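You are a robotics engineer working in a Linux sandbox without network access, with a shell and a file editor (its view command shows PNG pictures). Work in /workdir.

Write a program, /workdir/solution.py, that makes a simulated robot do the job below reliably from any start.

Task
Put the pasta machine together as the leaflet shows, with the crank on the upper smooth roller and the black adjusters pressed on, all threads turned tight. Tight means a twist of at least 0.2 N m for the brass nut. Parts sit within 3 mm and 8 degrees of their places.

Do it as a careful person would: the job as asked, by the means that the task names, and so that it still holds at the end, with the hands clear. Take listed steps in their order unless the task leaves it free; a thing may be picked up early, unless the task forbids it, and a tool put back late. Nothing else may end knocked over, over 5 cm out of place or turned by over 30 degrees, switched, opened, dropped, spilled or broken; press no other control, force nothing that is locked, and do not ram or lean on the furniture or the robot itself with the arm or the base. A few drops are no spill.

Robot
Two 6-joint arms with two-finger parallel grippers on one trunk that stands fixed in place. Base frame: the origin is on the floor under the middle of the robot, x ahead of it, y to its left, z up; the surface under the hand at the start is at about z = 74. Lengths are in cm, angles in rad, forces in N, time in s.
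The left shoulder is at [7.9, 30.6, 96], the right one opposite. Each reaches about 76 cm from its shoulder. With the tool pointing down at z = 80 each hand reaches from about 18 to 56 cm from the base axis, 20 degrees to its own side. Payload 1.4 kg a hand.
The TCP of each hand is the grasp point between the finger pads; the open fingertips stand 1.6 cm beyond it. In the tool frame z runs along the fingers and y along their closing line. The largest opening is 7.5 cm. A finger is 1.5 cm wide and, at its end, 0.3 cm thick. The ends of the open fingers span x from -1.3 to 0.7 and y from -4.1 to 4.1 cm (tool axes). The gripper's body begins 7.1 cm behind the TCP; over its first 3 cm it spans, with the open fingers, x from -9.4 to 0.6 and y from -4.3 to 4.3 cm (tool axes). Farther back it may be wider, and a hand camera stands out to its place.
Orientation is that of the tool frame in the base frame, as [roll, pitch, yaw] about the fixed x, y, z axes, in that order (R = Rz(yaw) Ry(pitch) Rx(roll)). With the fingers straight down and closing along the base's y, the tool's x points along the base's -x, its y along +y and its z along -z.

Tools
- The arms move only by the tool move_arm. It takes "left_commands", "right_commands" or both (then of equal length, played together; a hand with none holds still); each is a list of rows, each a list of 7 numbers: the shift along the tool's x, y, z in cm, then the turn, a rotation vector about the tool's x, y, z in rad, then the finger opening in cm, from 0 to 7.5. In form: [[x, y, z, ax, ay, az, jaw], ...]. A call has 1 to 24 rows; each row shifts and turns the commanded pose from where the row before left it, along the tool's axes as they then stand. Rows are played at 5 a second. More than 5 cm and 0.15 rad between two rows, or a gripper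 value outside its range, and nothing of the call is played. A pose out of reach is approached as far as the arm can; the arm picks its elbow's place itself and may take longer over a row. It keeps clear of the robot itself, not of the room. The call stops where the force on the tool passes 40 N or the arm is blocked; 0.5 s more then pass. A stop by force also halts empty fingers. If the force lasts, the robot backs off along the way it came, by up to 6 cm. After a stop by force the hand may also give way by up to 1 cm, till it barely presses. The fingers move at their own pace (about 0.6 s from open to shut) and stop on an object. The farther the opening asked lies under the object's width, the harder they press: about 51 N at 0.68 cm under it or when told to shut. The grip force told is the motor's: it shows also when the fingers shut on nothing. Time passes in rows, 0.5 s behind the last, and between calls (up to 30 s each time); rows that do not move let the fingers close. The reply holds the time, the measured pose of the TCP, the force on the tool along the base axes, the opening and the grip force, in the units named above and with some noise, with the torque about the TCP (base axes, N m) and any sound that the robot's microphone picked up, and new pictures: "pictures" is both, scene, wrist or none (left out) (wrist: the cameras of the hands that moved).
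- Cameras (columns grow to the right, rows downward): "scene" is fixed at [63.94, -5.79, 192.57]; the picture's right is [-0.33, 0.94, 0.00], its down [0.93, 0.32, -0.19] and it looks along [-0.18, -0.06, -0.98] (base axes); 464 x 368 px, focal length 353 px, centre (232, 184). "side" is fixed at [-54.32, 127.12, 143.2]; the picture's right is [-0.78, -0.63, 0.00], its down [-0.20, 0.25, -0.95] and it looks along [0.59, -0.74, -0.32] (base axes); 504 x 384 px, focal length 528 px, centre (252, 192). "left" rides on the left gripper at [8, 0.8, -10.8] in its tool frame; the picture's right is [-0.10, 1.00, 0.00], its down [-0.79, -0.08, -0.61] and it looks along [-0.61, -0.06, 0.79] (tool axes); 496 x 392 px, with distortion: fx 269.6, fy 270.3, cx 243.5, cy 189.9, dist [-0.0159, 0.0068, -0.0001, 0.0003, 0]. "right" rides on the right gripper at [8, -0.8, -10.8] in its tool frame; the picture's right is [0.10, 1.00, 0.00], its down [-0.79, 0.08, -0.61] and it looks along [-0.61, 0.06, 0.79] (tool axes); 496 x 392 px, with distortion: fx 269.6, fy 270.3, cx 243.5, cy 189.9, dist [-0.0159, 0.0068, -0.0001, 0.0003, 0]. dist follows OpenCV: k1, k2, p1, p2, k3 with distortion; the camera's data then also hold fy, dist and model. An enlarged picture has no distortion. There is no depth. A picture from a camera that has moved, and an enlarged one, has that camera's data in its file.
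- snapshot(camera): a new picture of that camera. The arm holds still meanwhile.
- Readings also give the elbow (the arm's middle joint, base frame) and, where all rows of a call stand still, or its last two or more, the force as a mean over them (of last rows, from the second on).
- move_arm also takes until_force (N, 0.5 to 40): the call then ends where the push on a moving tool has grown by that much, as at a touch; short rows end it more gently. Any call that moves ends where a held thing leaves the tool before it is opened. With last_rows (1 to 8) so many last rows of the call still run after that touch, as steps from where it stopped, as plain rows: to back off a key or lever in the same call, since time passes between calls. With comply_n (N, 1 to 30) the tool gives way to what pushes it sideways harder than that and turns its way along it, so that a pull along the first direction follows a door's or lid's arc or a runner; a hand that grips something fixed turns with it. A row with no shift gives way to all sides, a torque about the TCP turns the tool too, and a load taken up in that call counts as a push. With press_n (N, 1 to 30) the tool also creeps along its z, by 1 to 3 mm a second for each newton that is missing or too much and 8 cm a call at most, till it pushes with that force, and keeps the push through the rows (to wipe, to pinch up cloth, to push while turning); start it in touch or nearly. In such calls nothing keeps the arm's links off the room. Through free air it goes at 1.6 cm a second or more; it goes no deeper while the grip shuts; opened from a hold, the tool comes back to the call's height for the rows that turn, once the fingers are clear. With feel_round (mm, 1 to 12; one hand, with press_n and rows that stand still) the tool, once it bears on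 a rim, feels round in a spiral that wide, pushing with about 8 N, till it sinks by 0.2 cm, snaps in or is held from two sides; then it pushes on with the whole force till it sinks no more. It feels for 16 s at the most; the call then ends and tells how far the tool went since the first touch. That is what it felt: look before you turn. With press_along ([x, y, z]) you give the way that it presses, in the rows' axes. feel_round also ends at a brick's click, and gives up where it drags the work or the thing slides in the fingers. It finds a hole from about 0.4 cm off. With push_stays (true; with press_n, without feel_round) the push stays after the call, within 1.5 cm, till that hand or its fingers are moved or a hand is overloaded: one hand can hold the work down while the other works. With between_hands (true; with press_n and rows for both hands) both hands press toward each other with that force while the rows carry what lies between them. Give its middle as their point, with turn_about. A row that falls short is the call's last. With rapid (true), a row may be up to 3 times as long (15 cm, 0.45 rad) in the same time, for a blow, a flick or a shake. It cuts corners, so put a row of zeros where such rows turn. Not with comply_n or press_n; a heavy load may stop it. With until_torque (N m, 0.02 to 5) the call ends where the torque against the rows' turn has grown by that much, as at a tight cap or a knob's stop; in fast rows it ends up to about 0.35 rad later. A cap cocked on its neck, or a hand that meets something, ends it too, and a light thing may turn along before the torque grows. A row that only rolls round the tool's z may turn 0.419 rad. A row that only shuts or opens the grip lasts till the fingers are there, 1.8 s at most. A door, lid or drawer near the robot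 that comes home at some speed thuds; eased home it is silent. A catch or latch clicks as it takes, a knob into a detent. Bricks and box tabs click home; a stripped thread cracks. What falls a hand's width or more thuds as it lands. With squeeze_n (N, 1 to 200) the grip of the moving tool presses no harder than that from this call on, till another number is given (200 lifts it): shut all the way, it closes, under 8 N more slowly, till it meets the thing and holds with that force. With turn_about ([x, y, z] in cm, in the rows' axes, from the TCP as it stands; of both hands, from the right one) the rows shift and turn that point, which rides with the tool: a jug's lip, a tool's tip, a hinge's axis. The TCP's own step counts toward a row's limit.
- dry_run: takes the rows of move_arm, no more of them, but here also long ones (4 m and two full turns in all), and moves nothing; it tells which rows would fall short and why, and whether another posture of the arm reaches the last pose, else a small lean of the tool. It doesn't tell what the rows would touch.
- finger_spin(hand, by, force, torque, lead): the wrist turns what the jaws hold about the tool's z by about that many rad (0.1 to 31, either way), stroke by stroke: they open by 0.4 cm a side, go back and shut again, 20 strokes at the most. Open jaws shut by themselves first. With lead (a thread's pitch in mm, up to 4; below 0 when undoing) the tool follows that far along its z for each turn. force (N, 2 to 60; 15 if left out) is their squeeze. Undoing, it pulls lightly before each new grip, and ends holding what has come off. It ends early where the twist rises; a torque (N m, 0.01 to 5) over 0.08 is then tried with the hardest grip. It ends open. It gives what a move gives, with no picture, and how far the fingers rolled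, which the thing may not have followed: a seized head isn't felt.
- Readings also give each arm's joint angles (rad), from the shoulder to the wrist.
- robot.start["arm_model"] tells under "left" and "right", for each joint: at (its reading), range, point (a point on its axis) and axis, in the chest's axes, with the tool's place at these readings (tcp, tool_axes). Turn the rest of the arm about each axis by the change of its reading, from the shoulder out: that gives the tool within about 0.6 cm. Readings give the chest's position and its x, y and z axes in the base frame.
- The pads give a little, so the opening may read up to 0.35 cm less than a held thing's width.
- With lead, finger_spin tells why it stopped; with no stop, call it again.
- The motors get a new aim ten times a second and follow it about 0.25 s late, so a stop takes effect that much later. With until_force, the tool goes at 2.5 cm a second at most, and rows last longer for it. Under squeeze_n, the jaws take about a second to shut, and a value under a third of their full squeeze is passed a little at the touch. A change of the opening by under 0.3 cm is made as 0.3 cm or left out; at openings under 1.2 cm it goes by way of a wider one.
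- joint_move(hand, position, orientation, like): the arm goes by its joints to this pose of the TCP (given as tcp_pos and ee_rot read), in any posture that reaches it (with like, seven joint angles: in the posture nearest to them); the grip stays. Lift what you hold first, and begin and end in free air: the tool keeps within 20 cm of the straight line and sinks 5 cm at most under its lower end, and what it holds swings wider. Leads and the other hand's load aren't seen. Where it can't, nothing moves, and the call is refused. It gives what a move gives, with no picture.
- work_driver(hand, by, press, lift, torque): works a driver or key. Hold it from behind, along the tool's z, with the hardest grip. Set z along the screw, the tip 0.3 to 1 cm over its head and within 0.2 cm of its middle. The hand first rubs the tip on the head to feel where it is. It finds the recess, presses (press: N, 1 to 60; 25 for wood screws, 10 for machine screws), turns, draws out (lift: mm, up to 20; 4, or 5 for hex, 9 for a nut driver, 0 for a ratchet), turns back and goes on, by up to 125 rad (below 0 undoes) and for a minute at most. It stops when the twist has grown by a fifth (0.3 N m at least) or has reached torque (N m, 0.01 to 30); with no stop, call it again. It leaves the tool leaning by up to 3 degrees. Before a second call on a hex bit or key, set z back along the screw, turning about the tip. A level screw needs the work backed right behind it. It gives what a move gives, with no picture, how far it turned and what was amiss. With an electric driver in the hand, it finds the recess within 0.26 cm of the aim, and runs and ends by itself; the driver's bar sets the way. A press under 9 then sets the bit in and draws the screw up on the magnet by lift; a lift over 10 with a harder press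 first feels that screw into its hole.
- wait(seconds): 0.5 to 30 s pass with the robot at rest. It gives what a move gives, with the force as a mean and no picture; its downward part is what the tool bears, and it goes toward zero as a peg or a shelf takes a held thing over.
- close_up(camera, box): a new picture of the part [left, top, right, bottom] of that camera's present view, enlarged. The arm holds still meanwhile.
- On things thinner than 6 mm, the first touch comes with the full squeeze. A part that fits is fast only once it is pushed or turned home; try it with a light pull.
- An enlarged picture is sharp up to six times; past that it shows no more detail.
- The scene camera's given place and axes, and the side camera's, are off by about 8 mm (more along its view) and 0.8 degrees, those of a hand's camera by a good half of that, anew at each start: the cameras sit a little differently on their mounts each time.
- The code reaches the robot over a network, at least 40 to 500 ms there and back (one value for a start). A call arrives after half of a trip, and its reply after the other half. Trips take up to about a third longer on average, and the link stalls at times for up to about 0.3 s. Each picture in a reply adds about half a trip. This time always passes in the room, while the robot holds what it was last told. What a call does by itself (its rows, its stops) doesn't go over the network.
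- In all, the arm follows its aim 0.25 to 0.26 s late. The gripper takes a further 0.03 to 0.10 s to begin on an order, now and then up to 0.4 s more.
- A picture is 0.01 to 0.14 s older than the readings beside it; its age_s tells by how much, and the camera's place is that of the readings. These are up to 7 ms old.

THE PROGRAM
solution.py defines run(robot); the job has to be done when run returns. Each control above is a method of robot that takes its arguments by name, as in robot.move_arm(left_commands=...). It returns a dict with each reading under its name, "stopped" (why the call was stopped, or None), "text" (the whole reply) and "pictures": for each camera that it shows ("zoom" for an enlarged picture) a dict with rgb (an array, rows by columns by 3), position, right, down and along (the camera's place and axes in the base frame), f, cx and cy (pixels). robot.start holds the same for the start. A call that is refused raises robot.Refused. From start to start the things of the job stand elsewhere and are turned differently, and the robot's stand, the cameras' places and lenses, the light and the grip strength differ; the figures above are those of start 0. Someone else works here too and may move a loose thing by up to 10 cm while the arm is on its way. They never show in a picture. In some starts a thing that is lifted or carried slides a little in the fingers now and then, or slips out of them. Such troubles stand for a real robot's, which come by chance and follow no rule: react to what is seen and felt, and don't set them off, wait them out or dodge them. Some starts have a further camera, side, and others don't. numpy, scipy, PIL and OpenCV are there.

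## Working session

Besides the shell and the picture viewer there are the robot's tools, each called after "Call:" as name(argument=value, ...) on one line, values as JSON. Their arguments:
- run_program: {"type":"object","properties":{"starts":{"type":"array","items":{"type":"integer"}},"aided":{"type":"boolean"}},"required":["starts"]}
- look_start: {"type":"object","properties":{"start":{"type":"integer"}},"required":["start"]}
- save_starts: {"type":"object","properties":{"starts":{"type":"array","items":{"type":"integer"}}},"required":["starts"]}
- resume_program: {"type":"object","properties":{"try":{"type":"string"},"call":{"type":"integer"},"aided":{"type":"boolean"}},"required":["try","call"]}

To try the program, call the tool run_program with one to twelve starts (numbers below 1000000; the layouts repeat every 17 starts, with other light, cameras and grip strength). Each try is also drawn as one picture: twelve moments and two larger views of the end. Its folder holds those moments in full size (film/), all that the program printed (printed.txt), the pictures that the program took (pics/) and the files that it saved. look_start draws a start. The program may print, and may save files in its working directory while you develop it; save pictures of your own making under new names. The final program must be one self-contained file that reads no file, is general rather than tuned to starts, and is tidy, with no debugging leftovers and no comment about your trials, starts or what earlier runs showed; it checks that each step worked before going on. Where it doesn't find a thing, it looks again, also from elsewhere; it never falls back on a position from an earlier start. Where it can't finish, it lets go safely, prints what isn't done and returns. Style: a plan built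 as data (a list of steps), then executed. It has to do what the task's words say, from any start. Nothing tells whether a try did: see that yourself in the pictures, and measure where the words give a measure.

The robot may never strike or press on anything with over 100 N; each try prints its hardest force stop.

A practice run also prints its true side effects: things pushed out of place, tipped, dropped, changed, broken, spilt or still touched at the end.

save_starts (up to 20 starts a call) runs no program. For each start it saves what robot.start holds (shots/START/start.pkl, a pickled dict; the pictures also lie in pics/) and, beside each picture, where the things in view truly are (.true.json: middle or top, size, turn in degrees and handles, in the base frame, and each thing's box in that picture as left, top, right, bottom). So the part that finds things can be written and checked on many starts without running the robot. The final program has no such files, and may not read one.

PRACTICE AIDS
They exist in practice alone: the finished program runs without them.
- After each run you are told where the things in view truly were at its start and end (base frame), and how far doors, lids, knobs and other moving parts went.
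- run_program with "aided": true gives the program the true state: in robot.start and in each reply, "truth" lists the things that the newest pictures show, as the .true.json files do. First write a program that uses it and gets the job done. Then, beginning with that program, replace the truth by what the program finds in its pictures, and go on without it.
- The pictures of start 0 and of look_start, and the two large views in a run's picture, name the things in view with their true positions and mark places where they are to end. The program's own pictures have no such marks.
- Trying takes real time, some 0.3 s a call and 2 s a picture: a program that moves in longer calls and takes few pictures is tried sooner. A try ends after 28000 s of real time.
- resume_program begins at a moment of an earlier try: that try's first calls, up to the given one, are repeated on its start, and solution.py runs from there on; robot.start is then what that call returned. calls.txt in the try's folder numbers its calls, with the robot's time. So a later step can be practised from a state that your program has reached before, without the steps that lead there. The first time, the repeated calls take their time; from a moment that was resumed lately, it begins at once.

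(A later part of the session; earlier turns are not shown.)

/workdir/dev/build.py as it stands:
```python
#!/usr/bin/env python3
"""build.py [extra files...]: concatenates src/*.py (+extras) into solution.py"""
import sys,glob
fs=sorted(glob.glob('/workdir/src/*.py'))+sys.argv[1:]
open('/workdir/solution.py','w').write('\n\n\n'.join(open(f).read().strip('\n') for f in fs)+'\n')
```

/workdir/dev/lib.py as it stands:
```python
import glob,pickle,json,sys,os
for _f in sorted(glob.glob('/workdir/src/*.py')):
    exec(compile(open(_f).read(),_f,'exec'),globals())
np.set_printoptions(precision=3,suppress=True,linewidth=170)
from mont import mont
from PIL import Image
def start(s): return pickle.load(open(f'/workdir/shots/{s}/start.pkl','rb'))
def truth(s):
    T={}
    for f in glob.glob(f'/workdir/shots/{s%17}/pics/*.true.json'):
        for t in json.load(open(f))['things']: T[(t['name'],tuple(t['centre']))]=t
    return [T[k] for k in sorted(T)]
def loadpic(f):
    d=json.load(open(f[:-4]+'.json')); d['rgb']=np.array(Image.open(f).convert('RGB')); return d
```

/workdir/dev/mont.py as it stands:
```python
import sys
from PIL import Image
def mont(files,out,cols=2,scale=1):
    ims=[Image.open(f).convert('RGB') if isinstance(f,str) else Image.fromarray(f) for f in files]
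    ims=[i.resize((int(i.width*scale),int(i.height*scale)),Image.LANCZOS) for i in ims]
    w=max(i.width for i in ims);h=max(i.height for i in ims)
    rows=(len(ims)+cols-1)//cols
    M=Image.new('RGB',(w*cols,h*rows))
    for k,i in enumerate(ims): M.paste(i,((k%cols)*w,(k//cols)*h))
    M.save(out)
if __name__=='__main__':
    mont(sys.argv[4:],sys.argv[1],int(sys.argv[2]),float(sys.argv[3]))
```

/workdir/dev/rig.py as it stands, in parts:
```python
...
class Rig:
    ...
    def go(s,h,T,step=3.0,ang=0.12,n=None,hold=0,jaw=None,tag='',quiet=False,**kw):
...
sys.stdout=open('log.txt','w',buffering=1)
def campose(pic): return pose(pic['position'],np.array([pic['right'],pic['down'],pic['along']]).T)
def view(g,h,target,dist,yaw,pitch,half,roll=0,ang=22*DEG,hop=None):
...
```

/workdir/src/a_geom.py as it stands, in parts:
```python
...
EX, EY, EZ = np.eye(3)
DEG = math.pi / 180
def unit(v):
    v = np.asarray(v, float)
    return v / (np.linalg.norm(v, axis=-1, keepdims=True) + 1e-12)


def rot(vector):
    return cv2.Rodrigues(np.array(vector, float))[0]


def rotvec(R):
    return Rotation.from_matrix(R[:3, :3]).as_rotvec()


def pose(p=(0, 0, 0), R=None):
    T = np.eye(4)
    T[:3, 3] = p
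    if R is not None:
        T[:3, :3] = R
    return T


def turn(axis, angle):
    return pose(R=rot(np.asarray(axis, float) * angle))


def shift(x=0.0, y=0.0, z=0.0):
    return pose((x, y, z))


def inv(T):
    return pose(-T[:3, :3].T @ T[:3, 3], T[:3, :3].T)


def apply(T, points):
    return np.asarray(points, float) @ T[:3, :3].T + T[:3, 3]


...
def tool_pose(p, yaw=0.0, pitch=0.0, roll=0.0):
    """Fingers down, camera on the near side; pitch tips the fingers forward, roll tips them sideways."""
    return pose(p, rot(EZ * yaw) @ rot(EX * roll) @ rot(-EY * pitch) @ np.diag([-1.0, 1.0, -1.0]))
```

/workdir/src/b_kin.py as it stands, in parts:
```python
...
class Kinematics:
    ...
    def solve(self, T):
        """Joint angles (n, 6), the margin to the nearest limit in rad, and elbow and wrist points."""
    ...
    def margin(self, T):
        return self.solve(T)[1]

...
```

View /tmp/a.png

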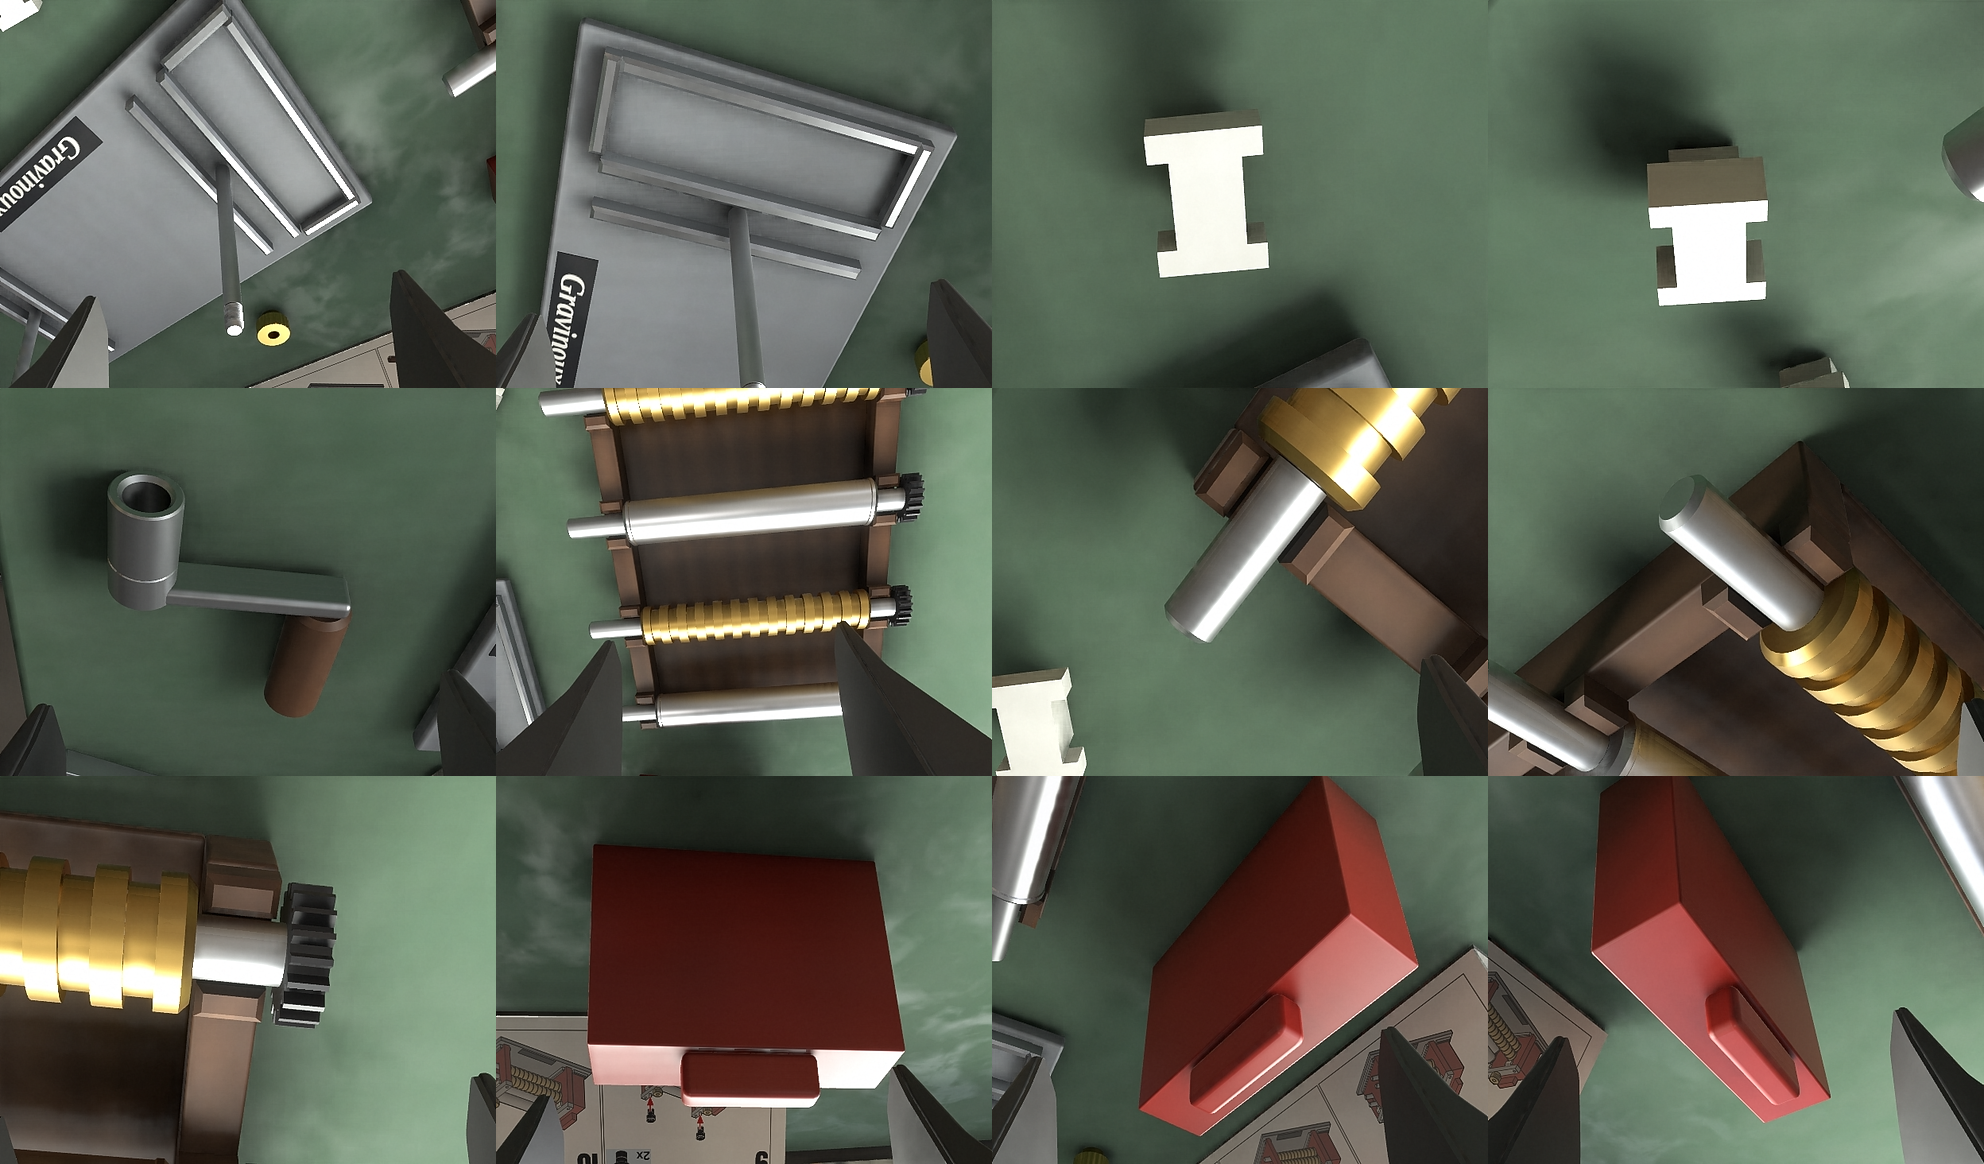

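View /tmp/b.png

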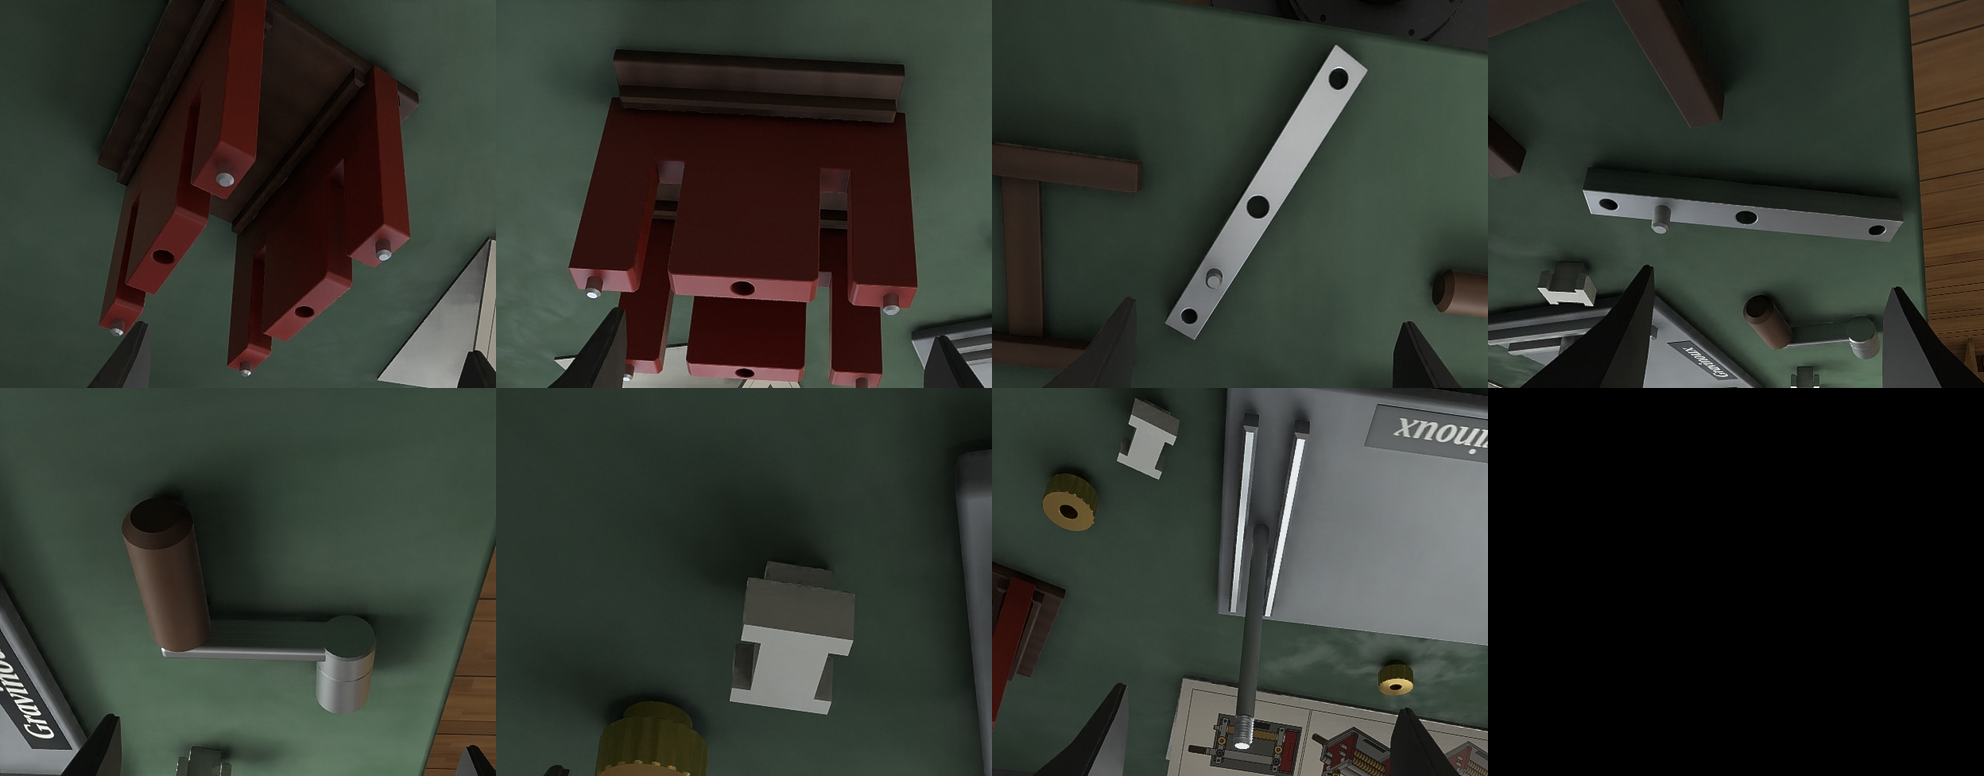

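```bash
cd /workdir; cat > src/c_shape.py <<'E'
# ---------------------------------------------------------------- shapes: solids and the edges a camera sees

AXIS_FRAME = [np.roll(np.eye(3), -(k + 1), axis=1) for k in range(3)]


class Shape:
    """A rigid body as boxes and cylinders (for hiding and clearance) and sampled edges (for matching)."""

    def __init__(self, spacing=0.2):
        self.spacing = spacing
        self.solid_list, self.edge_list, self.cones = [], [], []

    def block(self, x, y, z):
        low, high = np.array([x, y, z], float).T
        self.solid_list.append((pose((low + high) / 2), np.abs(high - low) / 2, False))
        return self

    def line(self, a, b, n1, n2, count=None):
        a, b = np.array(a, float), np.array(b, float)
        count = count or max(1, round(np.linalg.norm(b - a) / self.spacing))
        s = (np.arange(count)[:, None] + 0.5) / count
        rest = np.tile(np.concatenate([unit(b - a), unit(n1), unit(n2)]), (count, 1))
        self.edge_list.append(np.hstack([a + s * (b - a), rest]))
        return self

    def prism(self, axis, outline, low, high, caps=(True, True), sides=True):
        """Edges of a counter-clockwise outline drawn out along an axis."""
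        F = AXIS_FRAME[axis]
        points = np.array(outline, float)
        after = np.roll(points, -1, 0)
        normals = [F @ (d[1], -d[0], 0) for d in unit(after - points)]
        for i, (a, b) in enumerate(zip(points, after)):
            for level, sign, shown in zip((low, high), (-1, 1), caps):
                if shown:
                    self.line(F @ (*a, level), F @ (*b, level), normals[i], sign * F[:, 2])
            if sides:
                self.line(F @ (*a, low), F @ (*a, high), normals[i - 1], normals[i])
        return self

    def box(self, x, y, z, **which):
        self.prism(2, [(x[0], y[0]), (x[1], y[0]), (x[1], y[1]), (x[0], y[1])], *z, **which)
        return self.block(x, y, z)

    def circle(self, axis, centre, level, radius, n1=(0, 1), n2=(1, 0)):
        """A rim; the normals of its two faces are given as (radial, axial)."""
        F = AXIS_FRAME[axis]
        count = max(14, round(6 * radius / self.spacing))
        a = np.arange(count) * 2 * math.pi / count
        radial = np.outer(np.cos(a), F[:, 0]) + np.outer(np.sin(a), F[:, 1])
        faces = [unit(n[0] * radial + n[1] * F[:, 2]) for n in (n1, n2)]
        self.edge_list.append(np.hstack([F @ (*centre, level) + radius * radial, np.cross(F[:, 2], radial), *faces]))
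        return self

    def rod(self, axis, centre, low, high, radius, rims=(True, True), outline=True, bevel=0.0):
        F = AXIS_FRAME[axis]
        self.solid_list.append((pose(F @ (*centre, (low + high) / 2), F), np.array([radius, radius, (high - low) / 2]), True))
        if outline:
            self.cones.append((F @ (*centre, low + bevel), F @ (*centre, high - bevel), radius))
        for level, sign, shown in zip((low, high), (-1, 1), rims):
            if shown and bevel:
                self.circle(axis, centre, level, radius - bevel, (0, sign), (1, sign))
                self.circle(axis, centre, level - sign * bevel, radius, (1, sign), (1, 0))
            elif shown:
                self.circle(axis, centre, level, radius, (0, sign))
        return self

    def hole(self, axis, centre, level, radius, sign=1):
        return self.circle(axis, centre, level, radius, (0, sign), (0, sign))

    def finish(self):
        self.edges = np.vstack(self.edge_list) if self.edge_list else np.zeros((0, 12))
        self.frames = np.array([s[0] for s in self.solid_list])
        self.halves = np.array([s[1] for s in self.solid_list])
        self.round = np.array([s[2] for s in self.solid_list])
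        ring = np.arange(12) * math.pi / 6
        corners = np.array([(x, y, z) for x in (-1, 1) for y in (-1, 1) for z in (-1, 1)])
        barrel = np.array([(math.cos(a), math.sin(a), z) for a in ring for z in (-1, 1)])
        self.hulls = [apply(T, (barrel if is_round else corners) * half) for T, half, is_round in self.solid_list]
        self.corners = np.vstack(self.hulls)
        self.centre = (self.corners.min(0) + self.corners.max(0)) / 2
        self.radius = float(np.linalg.norm(self.corners - self.centre, axis=1).max())
        return self

    def contour(self, eye):
        """Points and directions of the edges that face an eye at this place (in the shape's own frame)."""
        sight = unit(eye - self.edges[:, :3])
        facing = np.maximum((sight * self.edges[:, 6:9]).sum(1), (sight * self.edges[:, 9:12]).sum(1))
        found = [self.edges[facing > 0.08, :6]]
        for a, b, radius in self.cones:
            along = unit(b - a)
            across = eye - a - along * ((eye - a) @ along)
            far = np.linalg.norm(across)
            if far > 1.5 * radius:
                count = max(2, round(np.linalg.norm(b - a) / self.spacing))
                axis = a + (np.arange(count)[:, None] + 0.5) / count * (b - a)
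                cos = radius / far
                for sign in (-1, 1):
                    offset = radius * (cos * across + sign * math.sqrt(1 - cos * cos) * np.cross(along, across)) / far
                    found.append(np.hstack([axis + offset, np.tile(along, (count, 1))]))
        return np.vstack(found)


class Solids:
    """The solids of several placed shapes, for line-of-sight and distance questions."""

    def __init__(self, placed):
        placed = list(placed)
        self.frames = np.concatenate([T @ shape.frames for shape, T in placed] or [np.zeros((0, 4, 4))])
        self.halves = np.concatenate([shape.halves for shape, _ in placed] or [np.zeros((0, 3))])
        self.round = np.concatenate([shape.round for shape, _ in placed] or [np.zeros(0, bool)])
        self.size = np.linalg.norm(self.halves, axis=1)

    def hidden(self, eye, points, slack=0.12):
        """Which of the points lie behind a solid as seen from the eye."""
        rays = points - eye
        length = np.linalg.norm(rays, axis=1)
        rays = rays / length[:, None]
        offset = self.frames[:, :3, 3] - eye
        depth = offset @ rays.T
        near = (offset ** 2).sum(1)[:, None] - depth ** 2 < self.size[:, None] ** 2
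        solid, ray = np.nonzero(near & (depth - self.size[:, None] < length))
        R = self.frames[solid, :3, :3]
        o, d = np.einsum("nij,ni->nj", R, -offset[solid]), np.einsum("nij,ni->nj", R, rays[ray])
        half = np.maximum(self.halves[solid] - 0.03, 0.01)
        d[np.abs(d) < 1e-9] = 1e-9
        t1, t2 = (-half - o) / d, (half - o) / d
        enter, leave = np.minimum(t1, t2).max(1), np.maximum(t1, t2).min(1)
        a, b = (d[:, :2] ** 2).sum(1), (o[:, :2] * d[:, :2]).sum(1)
        root = b * b - a * ((o[:, :2] ** 2).sum(1) - half[:, 0] ** 2)
        is_round, spread = self.round[solid], np.sqrt(np.maximum(root, 0))
        enter = np.where(is_round, np.maximum(enter, (-b - spread) / a), enter)
        leave = np.where(is_round, np.minimum(leave, (-b + spread) / a), leave)
        out = np.zeros(len(points), bool)
        out[ray[(enter < leave) & (leave > 0) & (enter < length[ray] - slack)]] = True
        return out

    def distance(self, points, within=4.0):
        """Signed distance from each point to the nearest solid, capped at `within`."""
        out = np.full(len(points), float(within))
        if not len(points):
            return out
        low, high = points.min(0) - within, points.max(0) + within
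        extent = np.einsum("nij,nj->ni", np.abs(self.frames[:, :3, :3]), self.halves)
        first, last = self.frames[:, :3, 3] - extent, self.frames[:, :3, 3] + extent
        for k in np.flatnonzero((first < high).all(1) & (last > low).all(1)):
            q = np.abs((points - self.frames[k, :3, 3]) @ self.frames[k, :3, :3])
            if self.round[k]:
                q = np.stack([np.hypot(q[:, 0], q[:, 1]), q[:, 2]], 1) - self.halves[k, 1:]
            else:
                q = q - self.halves[k]
            outside = np.maximum(q, 0)
            out = np.minimum(out, np.sqrt(np.einsum("ij,ij->i", outside, outside)) + np.minimum(q.max(1), 0))
        return out
E
cat > src/e_view.py <<'E'
# ---------------------------------------------------------------- pictures and edge matching

def camera_pose(picture):
    axes = np.array([picture["right"], picture["down"], picture["along"]], float).T
    return pose(picture["position"], Rotation.from_matrix(axes).as_matrix())


def nudge(T, step, centre=None):
    """The pose turned by step[3:] about a centre and shifted by step[:3], both along the outer axes."""
    centre = T[:3, 3] if centre is None else centre
    R = rot(step[3:])
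    return pose(centre + R @ (T[:3, 3] - centre) + step[:3], R @ T[:3, :3])


def offset_of(T, reference, centre=None):
    """The step that nudges the reference into T."""
    centre = reference[:3, 3] if centre is None else centre
    return np.concatenate([apply(T @ inv(reference), centre) - centre, rotvec(T[:3, :3] @ reference[:3, :3].T)])


class View:
    """One picture as a pinhole image, with the camera's pose as it is believed to be."""

    BINS = 12

    def __init__(self, picture, T=None):
        self.rgb = np.ascontiguousarray(picture["rgb"][:, :, :3])
        self.f = np.array([picture["f"], picture.get("fy", picture["f"])], float)
        self.c = np.array([picture["cx"], picture["cy"]], float) - 0.5
        if np.any(picture.get("dist", 0)):
            K = np.array([[self.f[0], 0, self.c[0]], [0, self.f[1], self.c[1]], [0, 0, 1]])
            self.rgb = cv2.undistort(self.rgb, K, np.array(picture["dist"], float))
        self.size = np.array(self.rgb.shape[1::-1])
        self.stated = camera_pose(picture)
        self.T = self.stated if T is None else T
        log = np.log(cv2.GaussianBlur(self.rgb.astype(np.float32), (0, 0), 0.8) + 14)
        r, g, b = cv2.split(log)
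        self.tones = cv2.merge([(r + g + b) / 3, 1.3 * (r - g), 0.7 * ((r + g) / 2 - b)])
        self.maps = {}

    def project(self, points):
        local = (np.asarray(points, float) - self.T[:3, 3]) @ self.T[:3, :3]
        return local[..., :2] / np.maximum(local[..., 2:], 0.5) * self.f + self.c

    def inside(self, pixels, border=3):
        return ((pixels > border) & (pixels < self.size - 1 - border)).all(-1)

    def rays(self, pixels):
        flat = (np.asarray(pixels, float) - self.c) / self.f
        return np.concatenate([flat, np.ones_like(flat[..., :1])], -1) @ self.T[:3, :3].T

    def on_level(self, pixels, z):
        rays = self.rays(pixels)
        return self.T[:3, 3] + rays * ((z - self.T[2, 3]) / rays[..., 2:])

    def scale(self, point):
        """Pixels per cm at a point."""
        return self.f[0] / max(1.0, (point - self.T[:3, 3]) @ self.T[:3, 2])

    def mask(self, placed):
        out = np.zeros(self.size[::-1], np.uint8)
        for shape, T in placed:
            for hull in shape.hulls:
                pixels = np.clip(self.project(apply(T, hull)), -2000, 2000)
                cv2.fillConvexPoly(out, cv2.convexHull(np.round(pixels * 8).astype(np.int32)), 1, cv2.LINE_8, 3)
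        return out > 0

    def visible(self, shape, T, blockers, most=700):
        """Edge points of a shape (own frame) that this picture should show."""
        edges = shape.contour(apply(inv(T), self.T[:3, 3]))
        points = apply(T, edges[:, :3])
        pixels = self.project(points)
        run = np.linalg.norm(self.project(points + 0.1 * edges[:, 3:] @ T[:3, :3].T) - pixels, axis=1) * 10
        keep = self.inside(pixels) & ((points - self.T[:3, 3]) @ self.T[:3, 2] > 2)
        share = np.minimum(1, run * shape.spacing / 3.0) * keep
        share *= min(1.0, 1.6 * most / max(share.sum(), 1))
        keep = np.diff(np.floor(np.cumsum(share)), prepend=0) > 0
        edges, points = edges[keep], points[keep]
        return edges[~blockers.hidden(self.T[:3, 3], points)]

    def normals(self, points, directions):
        pixels = self.project(points)
        along = unit(self.project(points + 0.02 * directions) - pixels)
        return pixels, along[:, ::-1] * (-1, 1)

    def edge_profile(self, pixels, normals, reach):
        """Edge strength across each point at whole-pixel steps from -reach to reach."""
        steps = np.arange(-reach - 1, reach + 2)
        along = normals[:, ::-1] * (1, -1)
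        line = pixels[:, None] + steps[None, :, None] * normals[:, None]
        side = [cv2.remap(self.tones, (line + k * along[:, None]).astype(np.float32), None, cv2.INTER_LINEAR,
                          borderMode=cv2.BORDER_REPLICATE) for k in (-1.5, 0, 1.5)]
        mean = sum(side) / 3
        across = np.linalg.norm(mean[:, 2:] - mean[:, :-2], axis=2) / 2
        lengthwise = np.linalg.norm(side[2] - side[0], axis=2)[:, 1:-1] / 3
        return np.maximum(across - 0.8 * lengthwise, 0)

    def match(self, pixels, normals, reach):
        """For each point the offset to the likeliest edge across it, and how clear that edge is (0..1)."""
        strength = self.edge_profile(pixels, normals, reach + 1)
        before, here, after = strength[:, :-2], strength[:, 1:-1], strength[:, 2:]
        place = np.arange(-reach, reach + 1) + np.clip(0.5 * (before - after) / np.minimum(before - 2 * here + after, -1e-6), -0.5, 0.5)
        clear = np.maximum(here - 0.008, 0) * (here >= before) * (here > after)
        clear = clear / (clear + 0.035)
        best = np.argmax(clear * np.exp(-1.5 * (place / reach) ** 2), 1)
        rows = np.arange(len(pixels))
        return place[rows, best], clear[rows, best]

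    def response(self, blur):
        """Per edge direction, how near each pixel is to a clear edge of that direction."""
        if "raw" not in self.maps:
            gx, gy = (cv2.Sobel(self.tones, cv2.CV_32F, *d, ksize=3) / 8 for d in ((1, 0), (0, 1)))
            xx, yy, xy = (gx * gx).sum(2), (gy * gy).sum(2), (gx * gy).sum(2)
            angle = 0.5 * np.arctan2(2 * xy, xx - yy)
            size = np.sqrt(np.hypot(xx - yy, 2 * xy))
            size = np.maximum(size - 0.008, 0) * (size > 0.6 * cv2.dilate(size, np.ones((3, 3))))
            size = size / (size + 0.035)
            self.maps["raw"] = [(size * np.maximum(np.cos(2 * (angle - k * math.pi / self.BINS)), 0) ** 3).astype(np.float32)
                                for k in range(self.BINS)]
        if blur not in self.maps:
            disc = cv2.getStructuringElement(cv2.MORPH_ELLIPSE, (2 * blur - 1, 2 * blur - 1))
            self.maps[blur] = np.stack([cv2.GaussianBlur(cv2.dilate(m, disc), (0, 0), 0.5 * blur) for m in self.maps["raw"]])
        return self.maps[blur]

    def slide(self, pixels, normals, reach, blur):
        """Mean edge response of a point set for every shift within reach: the shifts and their scores."""
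        maps = self.response(blur)
        steps = np.arange(-(reach // blur), reach // blur + 1) * blur
        bins = np.round(np.arctan2(normals[:, 1], normals[:, 0]) * self.BINS / math.pi).astype(int) % self.BINS
        x, y = (np.clip(np.round(pixels[:, k]).astype(int)[:, None] + steps, 0, self.size[k] - 1) for k in (0, 1))
        score = maps[bins[:, None, None], y[:, :, None], x[:, None, :]].mean(0)
        return np.stack(np.meshgrid(steps, steps), -1).reshape(-1, 2), score.ravel()


class Unknown:
    """A pose to be estimated: its prior mean and information about a centre, and the present estimate."""

    def __init__(self, T, cov, centre=None):
        self.prior, self.T = T, T
        self.centre = T[:3, 3].copy() if centre is None else np.array(centre, float)
        self.cov = np.array(cov, float)
        self.info = np.linalg.inv(self.cov)

    @property
    def offset(self):
        return offset_of(self.T, self.prior, self.centre)

    @property
    def pivot(self):
        return apply(self.T @ inv(self.prior), self.centre)


def spread(shifts, turns, R=None):
    """Covariance from standard deviations in cm and degrees along the axes R."""
    cov = np.diag(np.concatenate([np.broadcast_to(shifts, 3), np.broadcast_to(turns, 3) * DEG]) ** 2)
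    if R is None:
        return cov
    axes = np.kron(np.eye(2), R[:3, :3])
    return axes @ cov @ axes.T


class Body:
    """A shape in a fit. Its pose is an Unknown (or fixed), possibly given relative to a carrier Unknown."""

    def __init__(self, shape, where, carrier=None, matched=True):
        self.shape, self.where, self.carrier, self.matched = shape, where, carrier, matched
        self.support, self.seen = 0.0, 0

    @property
    def T(self):
        own = self.where.T if isinstance(self.where, Unknown) else self.where
        return own if self.carrier is None else self.carrier.T @ own


def edge_rows(view, camera, body, edges, reach, columns):
    """Residuals (pixels), clearness and Jacobian of one body's edge points in one view."""
    T = body.T
    points = apply(T, edges[:, :3])
    pixels, normals = view.normals(points, edges[:, 3:] @ T[:3, :3].T)
    residual, clear = view.match(pixels, normals, reach)
    local = (points - view.T[:3, 3]) @ view.T[:3, :3]
    g = normals * view.f / local[:, 2:]
    g = np.hstack([g, -(g * local[:, :2]).sum(1, keepdims=True) / local[:, 2:]]) @ view.T[:3, :3].T
    J = np.zeros((len(points), 6 * len(columns)))

    def add(unknown, gradient, at):
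        if unknown in columns:
            k = 6 * columns.index(unknown)
            J[:, k:k + 6] += np.hstack([gradient, np.cross(at - unknown.pivot, gradient)])

    add(camera, -g, points)
    add(body.carrier, g, points)
    outer = np.eye(4) if body.carrier is None else body.carrier.T
    if isinstance(body.where, Unknown):
        add(body.where, g @ outer[:3, :3], apply(inv(outer), points))
    return residual, clear * view.inside(pixels, 1), J


def fit(views, bodies, reaches=(8, 5, 3, 3, 2)):
    """Moves the unknown poses till the bodies' edges lie on the pictures' edges.

    views holds (view, camera): camera is the Unknown that carries the view, or None for a known one."""
    columns = []
    for unknown in [c for _, c in views] + [b.where for b in bodies] + [b.carrier for b in bodies]:
        if isinstance(unknown, Unknown) and unknown not in columns:
            columns.append(unknown)
    mounts = [None if camera is None else inv(camera.T) @ view.T for view, camera in views]
    prior = np.zeros((6 * len(columns),) * 2)
    for k, unknown in enumerate(columns):
        prior[6 * k:6 * k + 6, 6 * k:6 * k + 6] = unknown.info
    H, pairs = prior, []
    for turn_number, reach in enumerate(reaches):
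        if turn_number % 2 == 0:
            blockers = Solids((b.shape, b.T) for b in bodies)
            pairs = [(v, c, b, v.visible(b.shape, b.T, blockers)) for v, c in views for b in bodies if b.matched]
            pairs = [p for p in pairs if len(p[3])]
        if not pairs:
            break
        rows = [edge_rows(v, c, b, e, reach, columns) for v, c, b, e in pairs]
        residual, clear, J = (np.concatenate(part) for part in zip(*rows))
        noise = np.concatenate([np.full(len(e), 1.5 + 0.06 * v.scale(apply(b.T, b.shape.centre))) for v, _, b, e in pairs])
        offsets = np.concatenate([unknown.offset for unknown in columns])
        step = np.zeros(len(offsets))
        for width in (1.0, 0.6, 0.4):
            weight = clear / (1 + ((residual - J @ step) / max(0.8, width * reach * 0.6)) ** 2) ** 2 / noise ** 2
            H = prior + J.T @ (J * weight[:, None])
            step = np.linalg.solve(H, J.T @ (weight * residual) - prior @ offsets)
        for k, unknown in enumerate(columns):
            unknown.T = nudge(unknown.T, step[6 * k:6 * k + 6], unknown.pivot)
        for (view, camera), mount in zip(views, mounts):
            if camera is not None:
                view.T = camera.T @ mount
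    cov = np.linalg.inv(H)
    for k, unknown in enumerate(columns):
        unknown.cov = cov[6 * k:6 * k + 6, 6 * k:6 * k + 6]
    for body in bodies:
        agree = []
        for view, camera, b, edges in pairs:
            if b is body:
                width = 1.0 + 0.025 * view.scale(apply(b.T, b.shape.centre))
                residual, clear, _ = edge_rows(view, camera, b, edges, math.ceil(1.5 * width), [])
                agree.append(np.minimum(1, 2 * clear) * np.exp(-0.5 * (residual / width) ** 2))
        body.seen = sum(map(len, agree))
        body.support = float(np.concatenate(agree).mean()) if agree else 0.0
    return columns, cov
E
cat >> dev/lib.py <<'E'
def overlay(v,bodies,scale=2,crop=None,gain=1.0):
    im=cv2.resize(np.clip(v.rgb*float(gain),0,255).astype(np.uint8),None,fx=scale,fy=scale,interpolation=cv2.INTER_CUBIC)
    bl=Solids((b.shape,b.T) for b in bodies)
    for b in bodies:
        if not b.matched: continue
        e=v.visible(b.shape,b.T,bl,most=3000)
        for p in (v.project(apply(b.T,e[:,:3]))+.5)*scale-.5:
            cv2.circle(im,(int(p[0]*8),int(p[1]*8)),8,(0,255,255),-1,cv2.LINE_AA,3)
    return im
def rectify(v,T,xr,yr,ppc=40,gain=1.0,grid=1):
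    """plane z=0 of T; x to the right, y up"""
    xs=np.arange(xr[0],xr[1],1/ppc); ys=np.arange(yr[1],yr[0],-1/ppc)
    P=np.stack([*np.meshgrid(xs,ys),np.zeros((len(ys),len(xs)))],-1)
    im=cv2.remap(np.clip(v.rgb*float(gain),0,255).astype(np.uint8),v.project(apply(T,P)).astype(np.float32),None,cv2.INTER_CUBIC)
    o=im.copy()
    for x in np.arange(math.ceil(xr[0]),xr[1],grid):
        u=int(round((x-xr[0])*ppc)); cv2.line(o,(u,0),(u,im.shape[0]),(0,255,255),1); cv2.putText(im,'%g'%x,(u+2,12),0,.4,(255,255,0))
    for y in np.arange(math.ceil(yr[0]),yr[1],grid):
        u=int(round((yr[1]-y)*ppc)); cv2.line(o,(0,u),(im.shape[1],u),(0,255,255),1); cv2.putText(im,'%g'%y,(2,u-2),0,.4,(255,255,0))
    return cv2.addWeighted(im,.75,o,.25,0)
def save(im,f='/tmp/a.png'): Image.fromarray(im).save(f)
E
cd dev; cat ../runs/002_start0/pics/005_zoom.json; echo; cat ../runs/007_start2/pics/*3_zoom.json | head -c 400; python3 - <<'E'
from lib import *
v=View(loadpic('../runs/002_start0/pics/005_zoom.png'))
S=Shape().box((-12.2,12.2),(-7.5,7.5),(0,.8)).finish()
B=pose((49.6,-5.1,74),rot(EZ*-90*DEG))
e=v.visible(S,B,Solids([(S,B)])); px,n=v.normals(apply(B,e[:,:3]),e[:,3:]@B[:3,:3].T)
sh,sc=v.slide(px,n,60,3); d=sh[sc.argmax()]; print(d,sc.max())
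v.T=v.T@pose(R=rot(np.array([d[1]/v.f[1],-d[0]/v.f[0],0])))
cam=Unknown(v.T,spread(.8,.8)); b=Body(S,B); fit([(v,cam)],[b]); print(b.support,cam.offset)
save(rectify(v,B@shift(z=.8),(-13,13),(-8,8),50))
E
```

```text
{"position": [63.94, -5.79, 192.57], "right": [-0.3272, 0.945, 0.0], "down": [0.928, 0.3213, -0.1885], "along": [-0.1782, -0.0617, -0.9821], "f": 1298.6, "cx": 184.2, "cy": 51.5, "age_s": 0.112}
[-15   0] 0.83434004
0.9921811163100104 [-0.098 -0.    -0.637 -0.001  0.    -0.007]cat: '../runs/007_start2/pics/*3_zoom.json': No such file or directory
```

View /tmp/a.png

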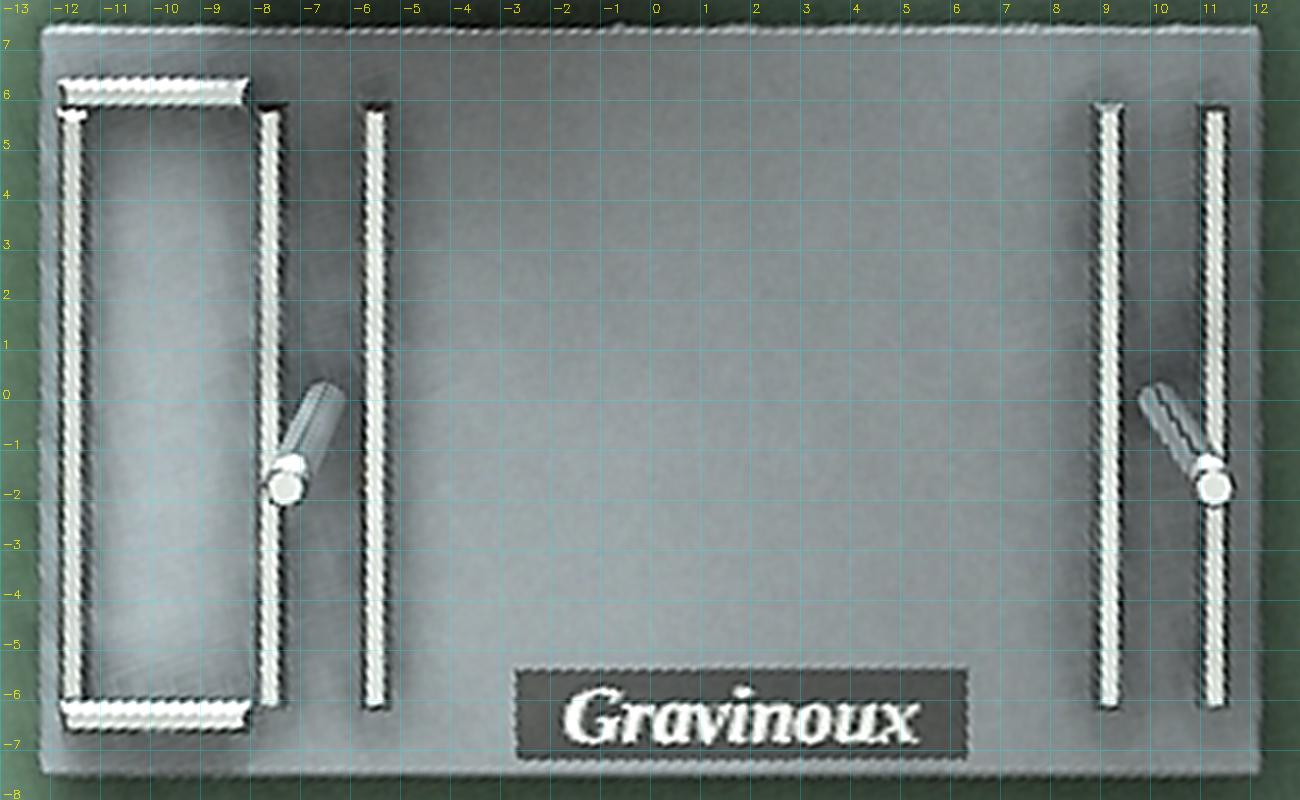

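```bash
cd /workdir/dev; python3 - <<'E'
from lib import *
P='../runs/002_start0/pics/00%d_zoom.png'
v=View(loadpic(P%5))
S=Shape().box((-12.2,12.2),(-7.5,7.5),(0,.8)).finish()
B=pose((49.6,-5.1,74),rot(EZ*-90*DEG))
v.T=v.T@pose(R=rot(np.array([0,15/v.f[0],0])))
cam=Unknown(v.T,spread(.8,.8)); b=Body(S,B); fit([(v,cam)],[b])
V={i:View(loadpic(P%i),cam.T) for i in (6,7,8)}
pz=lambda x,y,z,a: pose((x,y,z),rot(EZ*a*DEG))
ims=[rectify(V[7],pz(48,25.2,76.6,-105),(-12,12),(-2,9),55),
np.hstack([rectify(V[6],pz(56.8,-37.5,84.4,5),(-7.5,7.5),(-1.5,1.5),55,2),np.zeros((165,495,3),np.uint8)]),
np.hstack([rectify(V[6],pz(61,-27,75.2,7),(-7.5,7.5),(-1.5,1.5),55,1),np.zeros((165,495,3),np.uint8)]),
np.hstack([rectify(V[8],pz(35.6,-19.5,75,-2),(-6,6),(-4.5,4.5),55,1.5),rectify(V[6],pz(46.3,-30,75,0),(-6,6),(-4.5,4.5),55,2.5)])]
save(np.vstack([i[:,:1320] for i in ims]))
E
```

```text
(no output)
```

View /tmp/a.png

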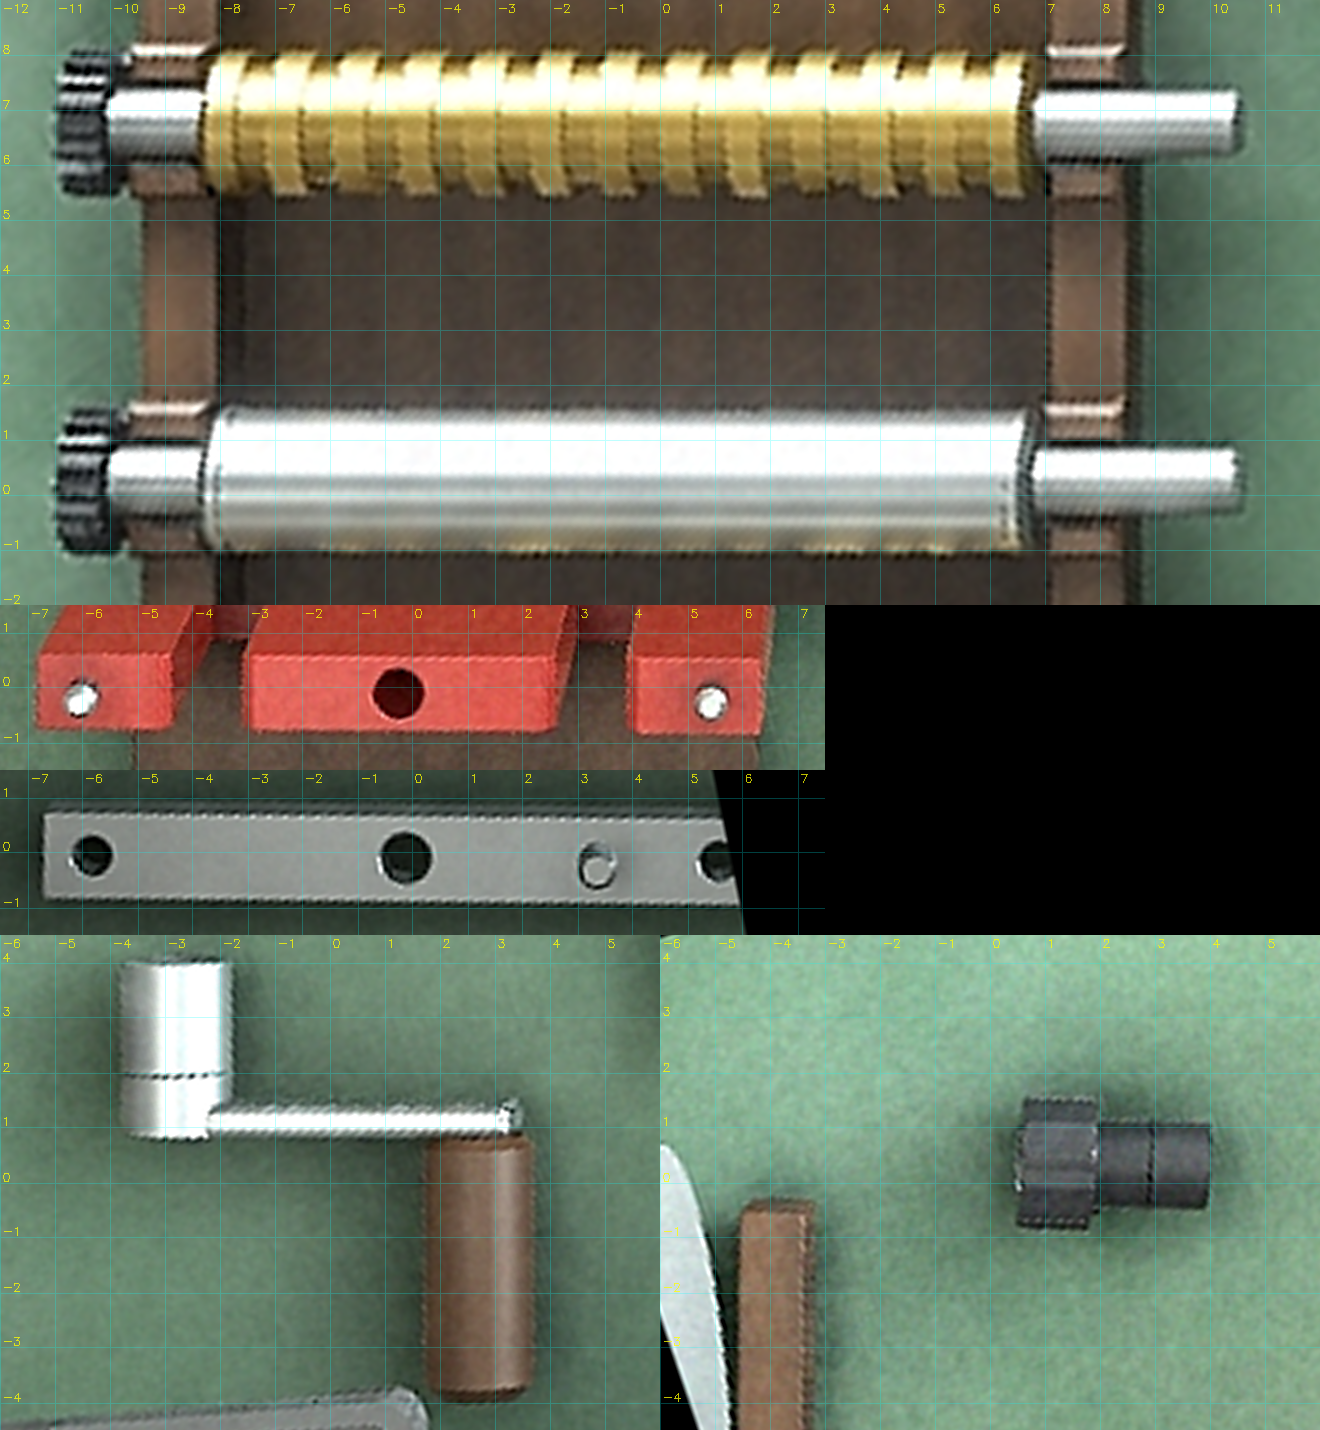

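```bash
cd /workdir; cat > /tmp/e.py <<'E'
def run(robot):
    g=Rig(robot); t0=time.time()
    def zoom(cam,target,half):
        pic=robot.start['pictures'][cam]; p=apply(inv(campose(pic)),target); u=pic['cx']+pic['f']*p[0]/p[2]; v=pic['cy']+pic['f']*p[1]/p[2]; r=pic['f']*half/p[2]
        robot.close_up(camera=cam,box=[int(x) for x in (max(0,u-r*1.26),max(0,v-r),min(464,u+r*1.26),min(368,v+r))])
    h='left'
    for spin,jaw in ((90,7.5),(0,7.5),(0,2.0)):
        T=tool_pose((67,8,108),-20*DEG,88*DEG)@turn(EZ,spin*DEG); print(g.kin[h].margin(T))
        g.go(h,T,jaw=jaw,hold=3); zoom('scene',apply(T,(2,0,-11)),17); zoom('scene',apply(T,(-2,0,-4)),8)
    for jaw in (0,1.4,2.6,5,7.5):
        g.go(h,tool_pose((38,8,95),-30*DEG,0),jaw=jaw,hold=4); robot.close_up(camera=h,box=[0,0,496,392])
    g.go(h,tool_pose((25,35,100)))
    h='right'
    view(g,h,(46,-20,75),18,10,0,3)
    view(g,h,(46,-20,75),18,10,35,3)
    g.go(h,tool_pose((35,-30,95)))
    zoom('scene',(40,-35,75),20)
    print(time.time()-t0); g.save()
E
python3 dev/build.py dev/rig.py /tmp/e.py
```

```text
(no output)
```

Call:
run_program(starts=[2])

```text
start 2: the program ran to its end; ended at 36 s after 26 calls; force stops 0; side effects: none; picture: runs/008_start2/film.png
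truly, at the start (base frame, cm): machine base middle [45.5, 2.8, 80.6], turned -90.0 degrees; smooth roller middle [35.2, 31.5, 76.6], turned -90.0 degrees; ribbed roller middle [41.7, 31.5, 76.6], turned -90.0 degrees; smooth roller middle [48.2, 31.5, 76.6], turned -90.0 degrees; ribbed roller middle [28.7, 31.5, 76.6], turned -90.0 degrees; slide block middle [33.7, 13.7, 75.0], turned -24.0 degrees; slide block middle [27.6, 16.7, 75.0], turned 135.0 degrees; side frame middle [58.3, -24.1, 79.9], turned -115.0 degrees; top bar middle [29.6, -15.5, 75.1], turned -116.0 degrees; slide block middle [32.9, 7.6, 75.0], turned 166.0 degrees; slide block middle [41.1, -12.7, 75.0], turned -22.0 degrees; side frame middle [55.3, -30.5, 79.9], turned -115.0 degrees; top bar middle [38.1, -38.4, 75.1], turned -19.0 degrees; gear guard middle [58.0, 26.8, 79.4], turned -10.0 degrees; crank handle middle [29.5, -2.8, 75.0], turned -91.0 degrees; brass nut middle [58.1, 4.0, 74.9], turned 162.0 degrees
truly, at the end (base frame, cm): machine base middle [45.5, 2.8, 80.6], turned -90.0 degrees; smooth roller middle [35.2, 31.5, 76.6], turned -90.0 degrees; ribbed roller middle [41.7, 31.5, 76.6], turned -90.0 degrees; smooth roller middle [48.2, 31.5, 76.6], turned -90.0 degrees; ribbed roller middle [28.7, 31.5, 76.6], turned -90.0 degrees; slide block middle [33.7, 13.7, 75.0], turned -24.0 degrees; slide block middle [27.6, 16.7, 75.0], turned 135.0 degrees; side frame middle [58.3, -24.1, 79.9], turned -115.0 degrees; top bar middle [29.6, -15.5, 75.1], turned -116.0 degrees; slide block middle [32.9, 7.6, 75.0], turned 166.0 degrees; slide block middle [41.1, -12.7, 75.0], turned -22.0 degrees; side frame middle [55.3, -30.5, 79.9], turned -115.0 degrees; top bar middle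 [38.1, -38.4, 75.1], turned -19.0 degrees; gear guard middle [58.0, 26.8, 79.4], turned -10.0 degrees; crank handle middle [29.5, -2.8, 75.0], turned -91.0 degrees; brass nut middle [58.1, 4.0, 74.9], turned 162.0 degrees
```

```bash
cd /workdir; cat runs/008*/log.txt | cut -c1-130 | head -7; ls runs/008*/pics/*zoom.png | xargs -n1 basename | tr '\n' ' '; python3 dev/mont.py /tmp/a.png 4 0.9 $(ls runs/008*/pics/*zoom.png )
```

```text
[0.49]
 t5.2 l at [ 66.45   8.45 107.6 ] err [-0.55  0.45 -0.4 ] rot [0.07 1.75 1.21] F [-2.4, 0.6, -0.8] w 7.51 
[0.95]
 t9.7 l at [ 67.05   7.89 106.18] err [ 0.05 -0.11 -1.82] rot [1.11 0.77 0.62] F [-1.3, 0.4, -1.4] w 7.51 
[0.95]
 t12.0 l at [ 67.09   7.86 106.34] err [ 0.09 -0.14 -1.66] rot [1.05 0.67 0.62] F [0.0, -0.2, -1.3] w 2.0 
 t16.4 l at [38.39  8.26 95.2 ] err [0.39 0.26 0.2 ] rot [-0.13 -1.78 -0.22] F [-2.1, 1.5, -1.4] w 0.0 
003_zoom.png 004_zoom.png 006_zoom.png 007_zoom.png 010_zoom.png 011_zoom.png 013_zoom.png 016_zoom.png 018_zoom.png 020_zoom.png 023_zoom.png 027_zoom.png 029_zoom.png 031_zoom.png 
```

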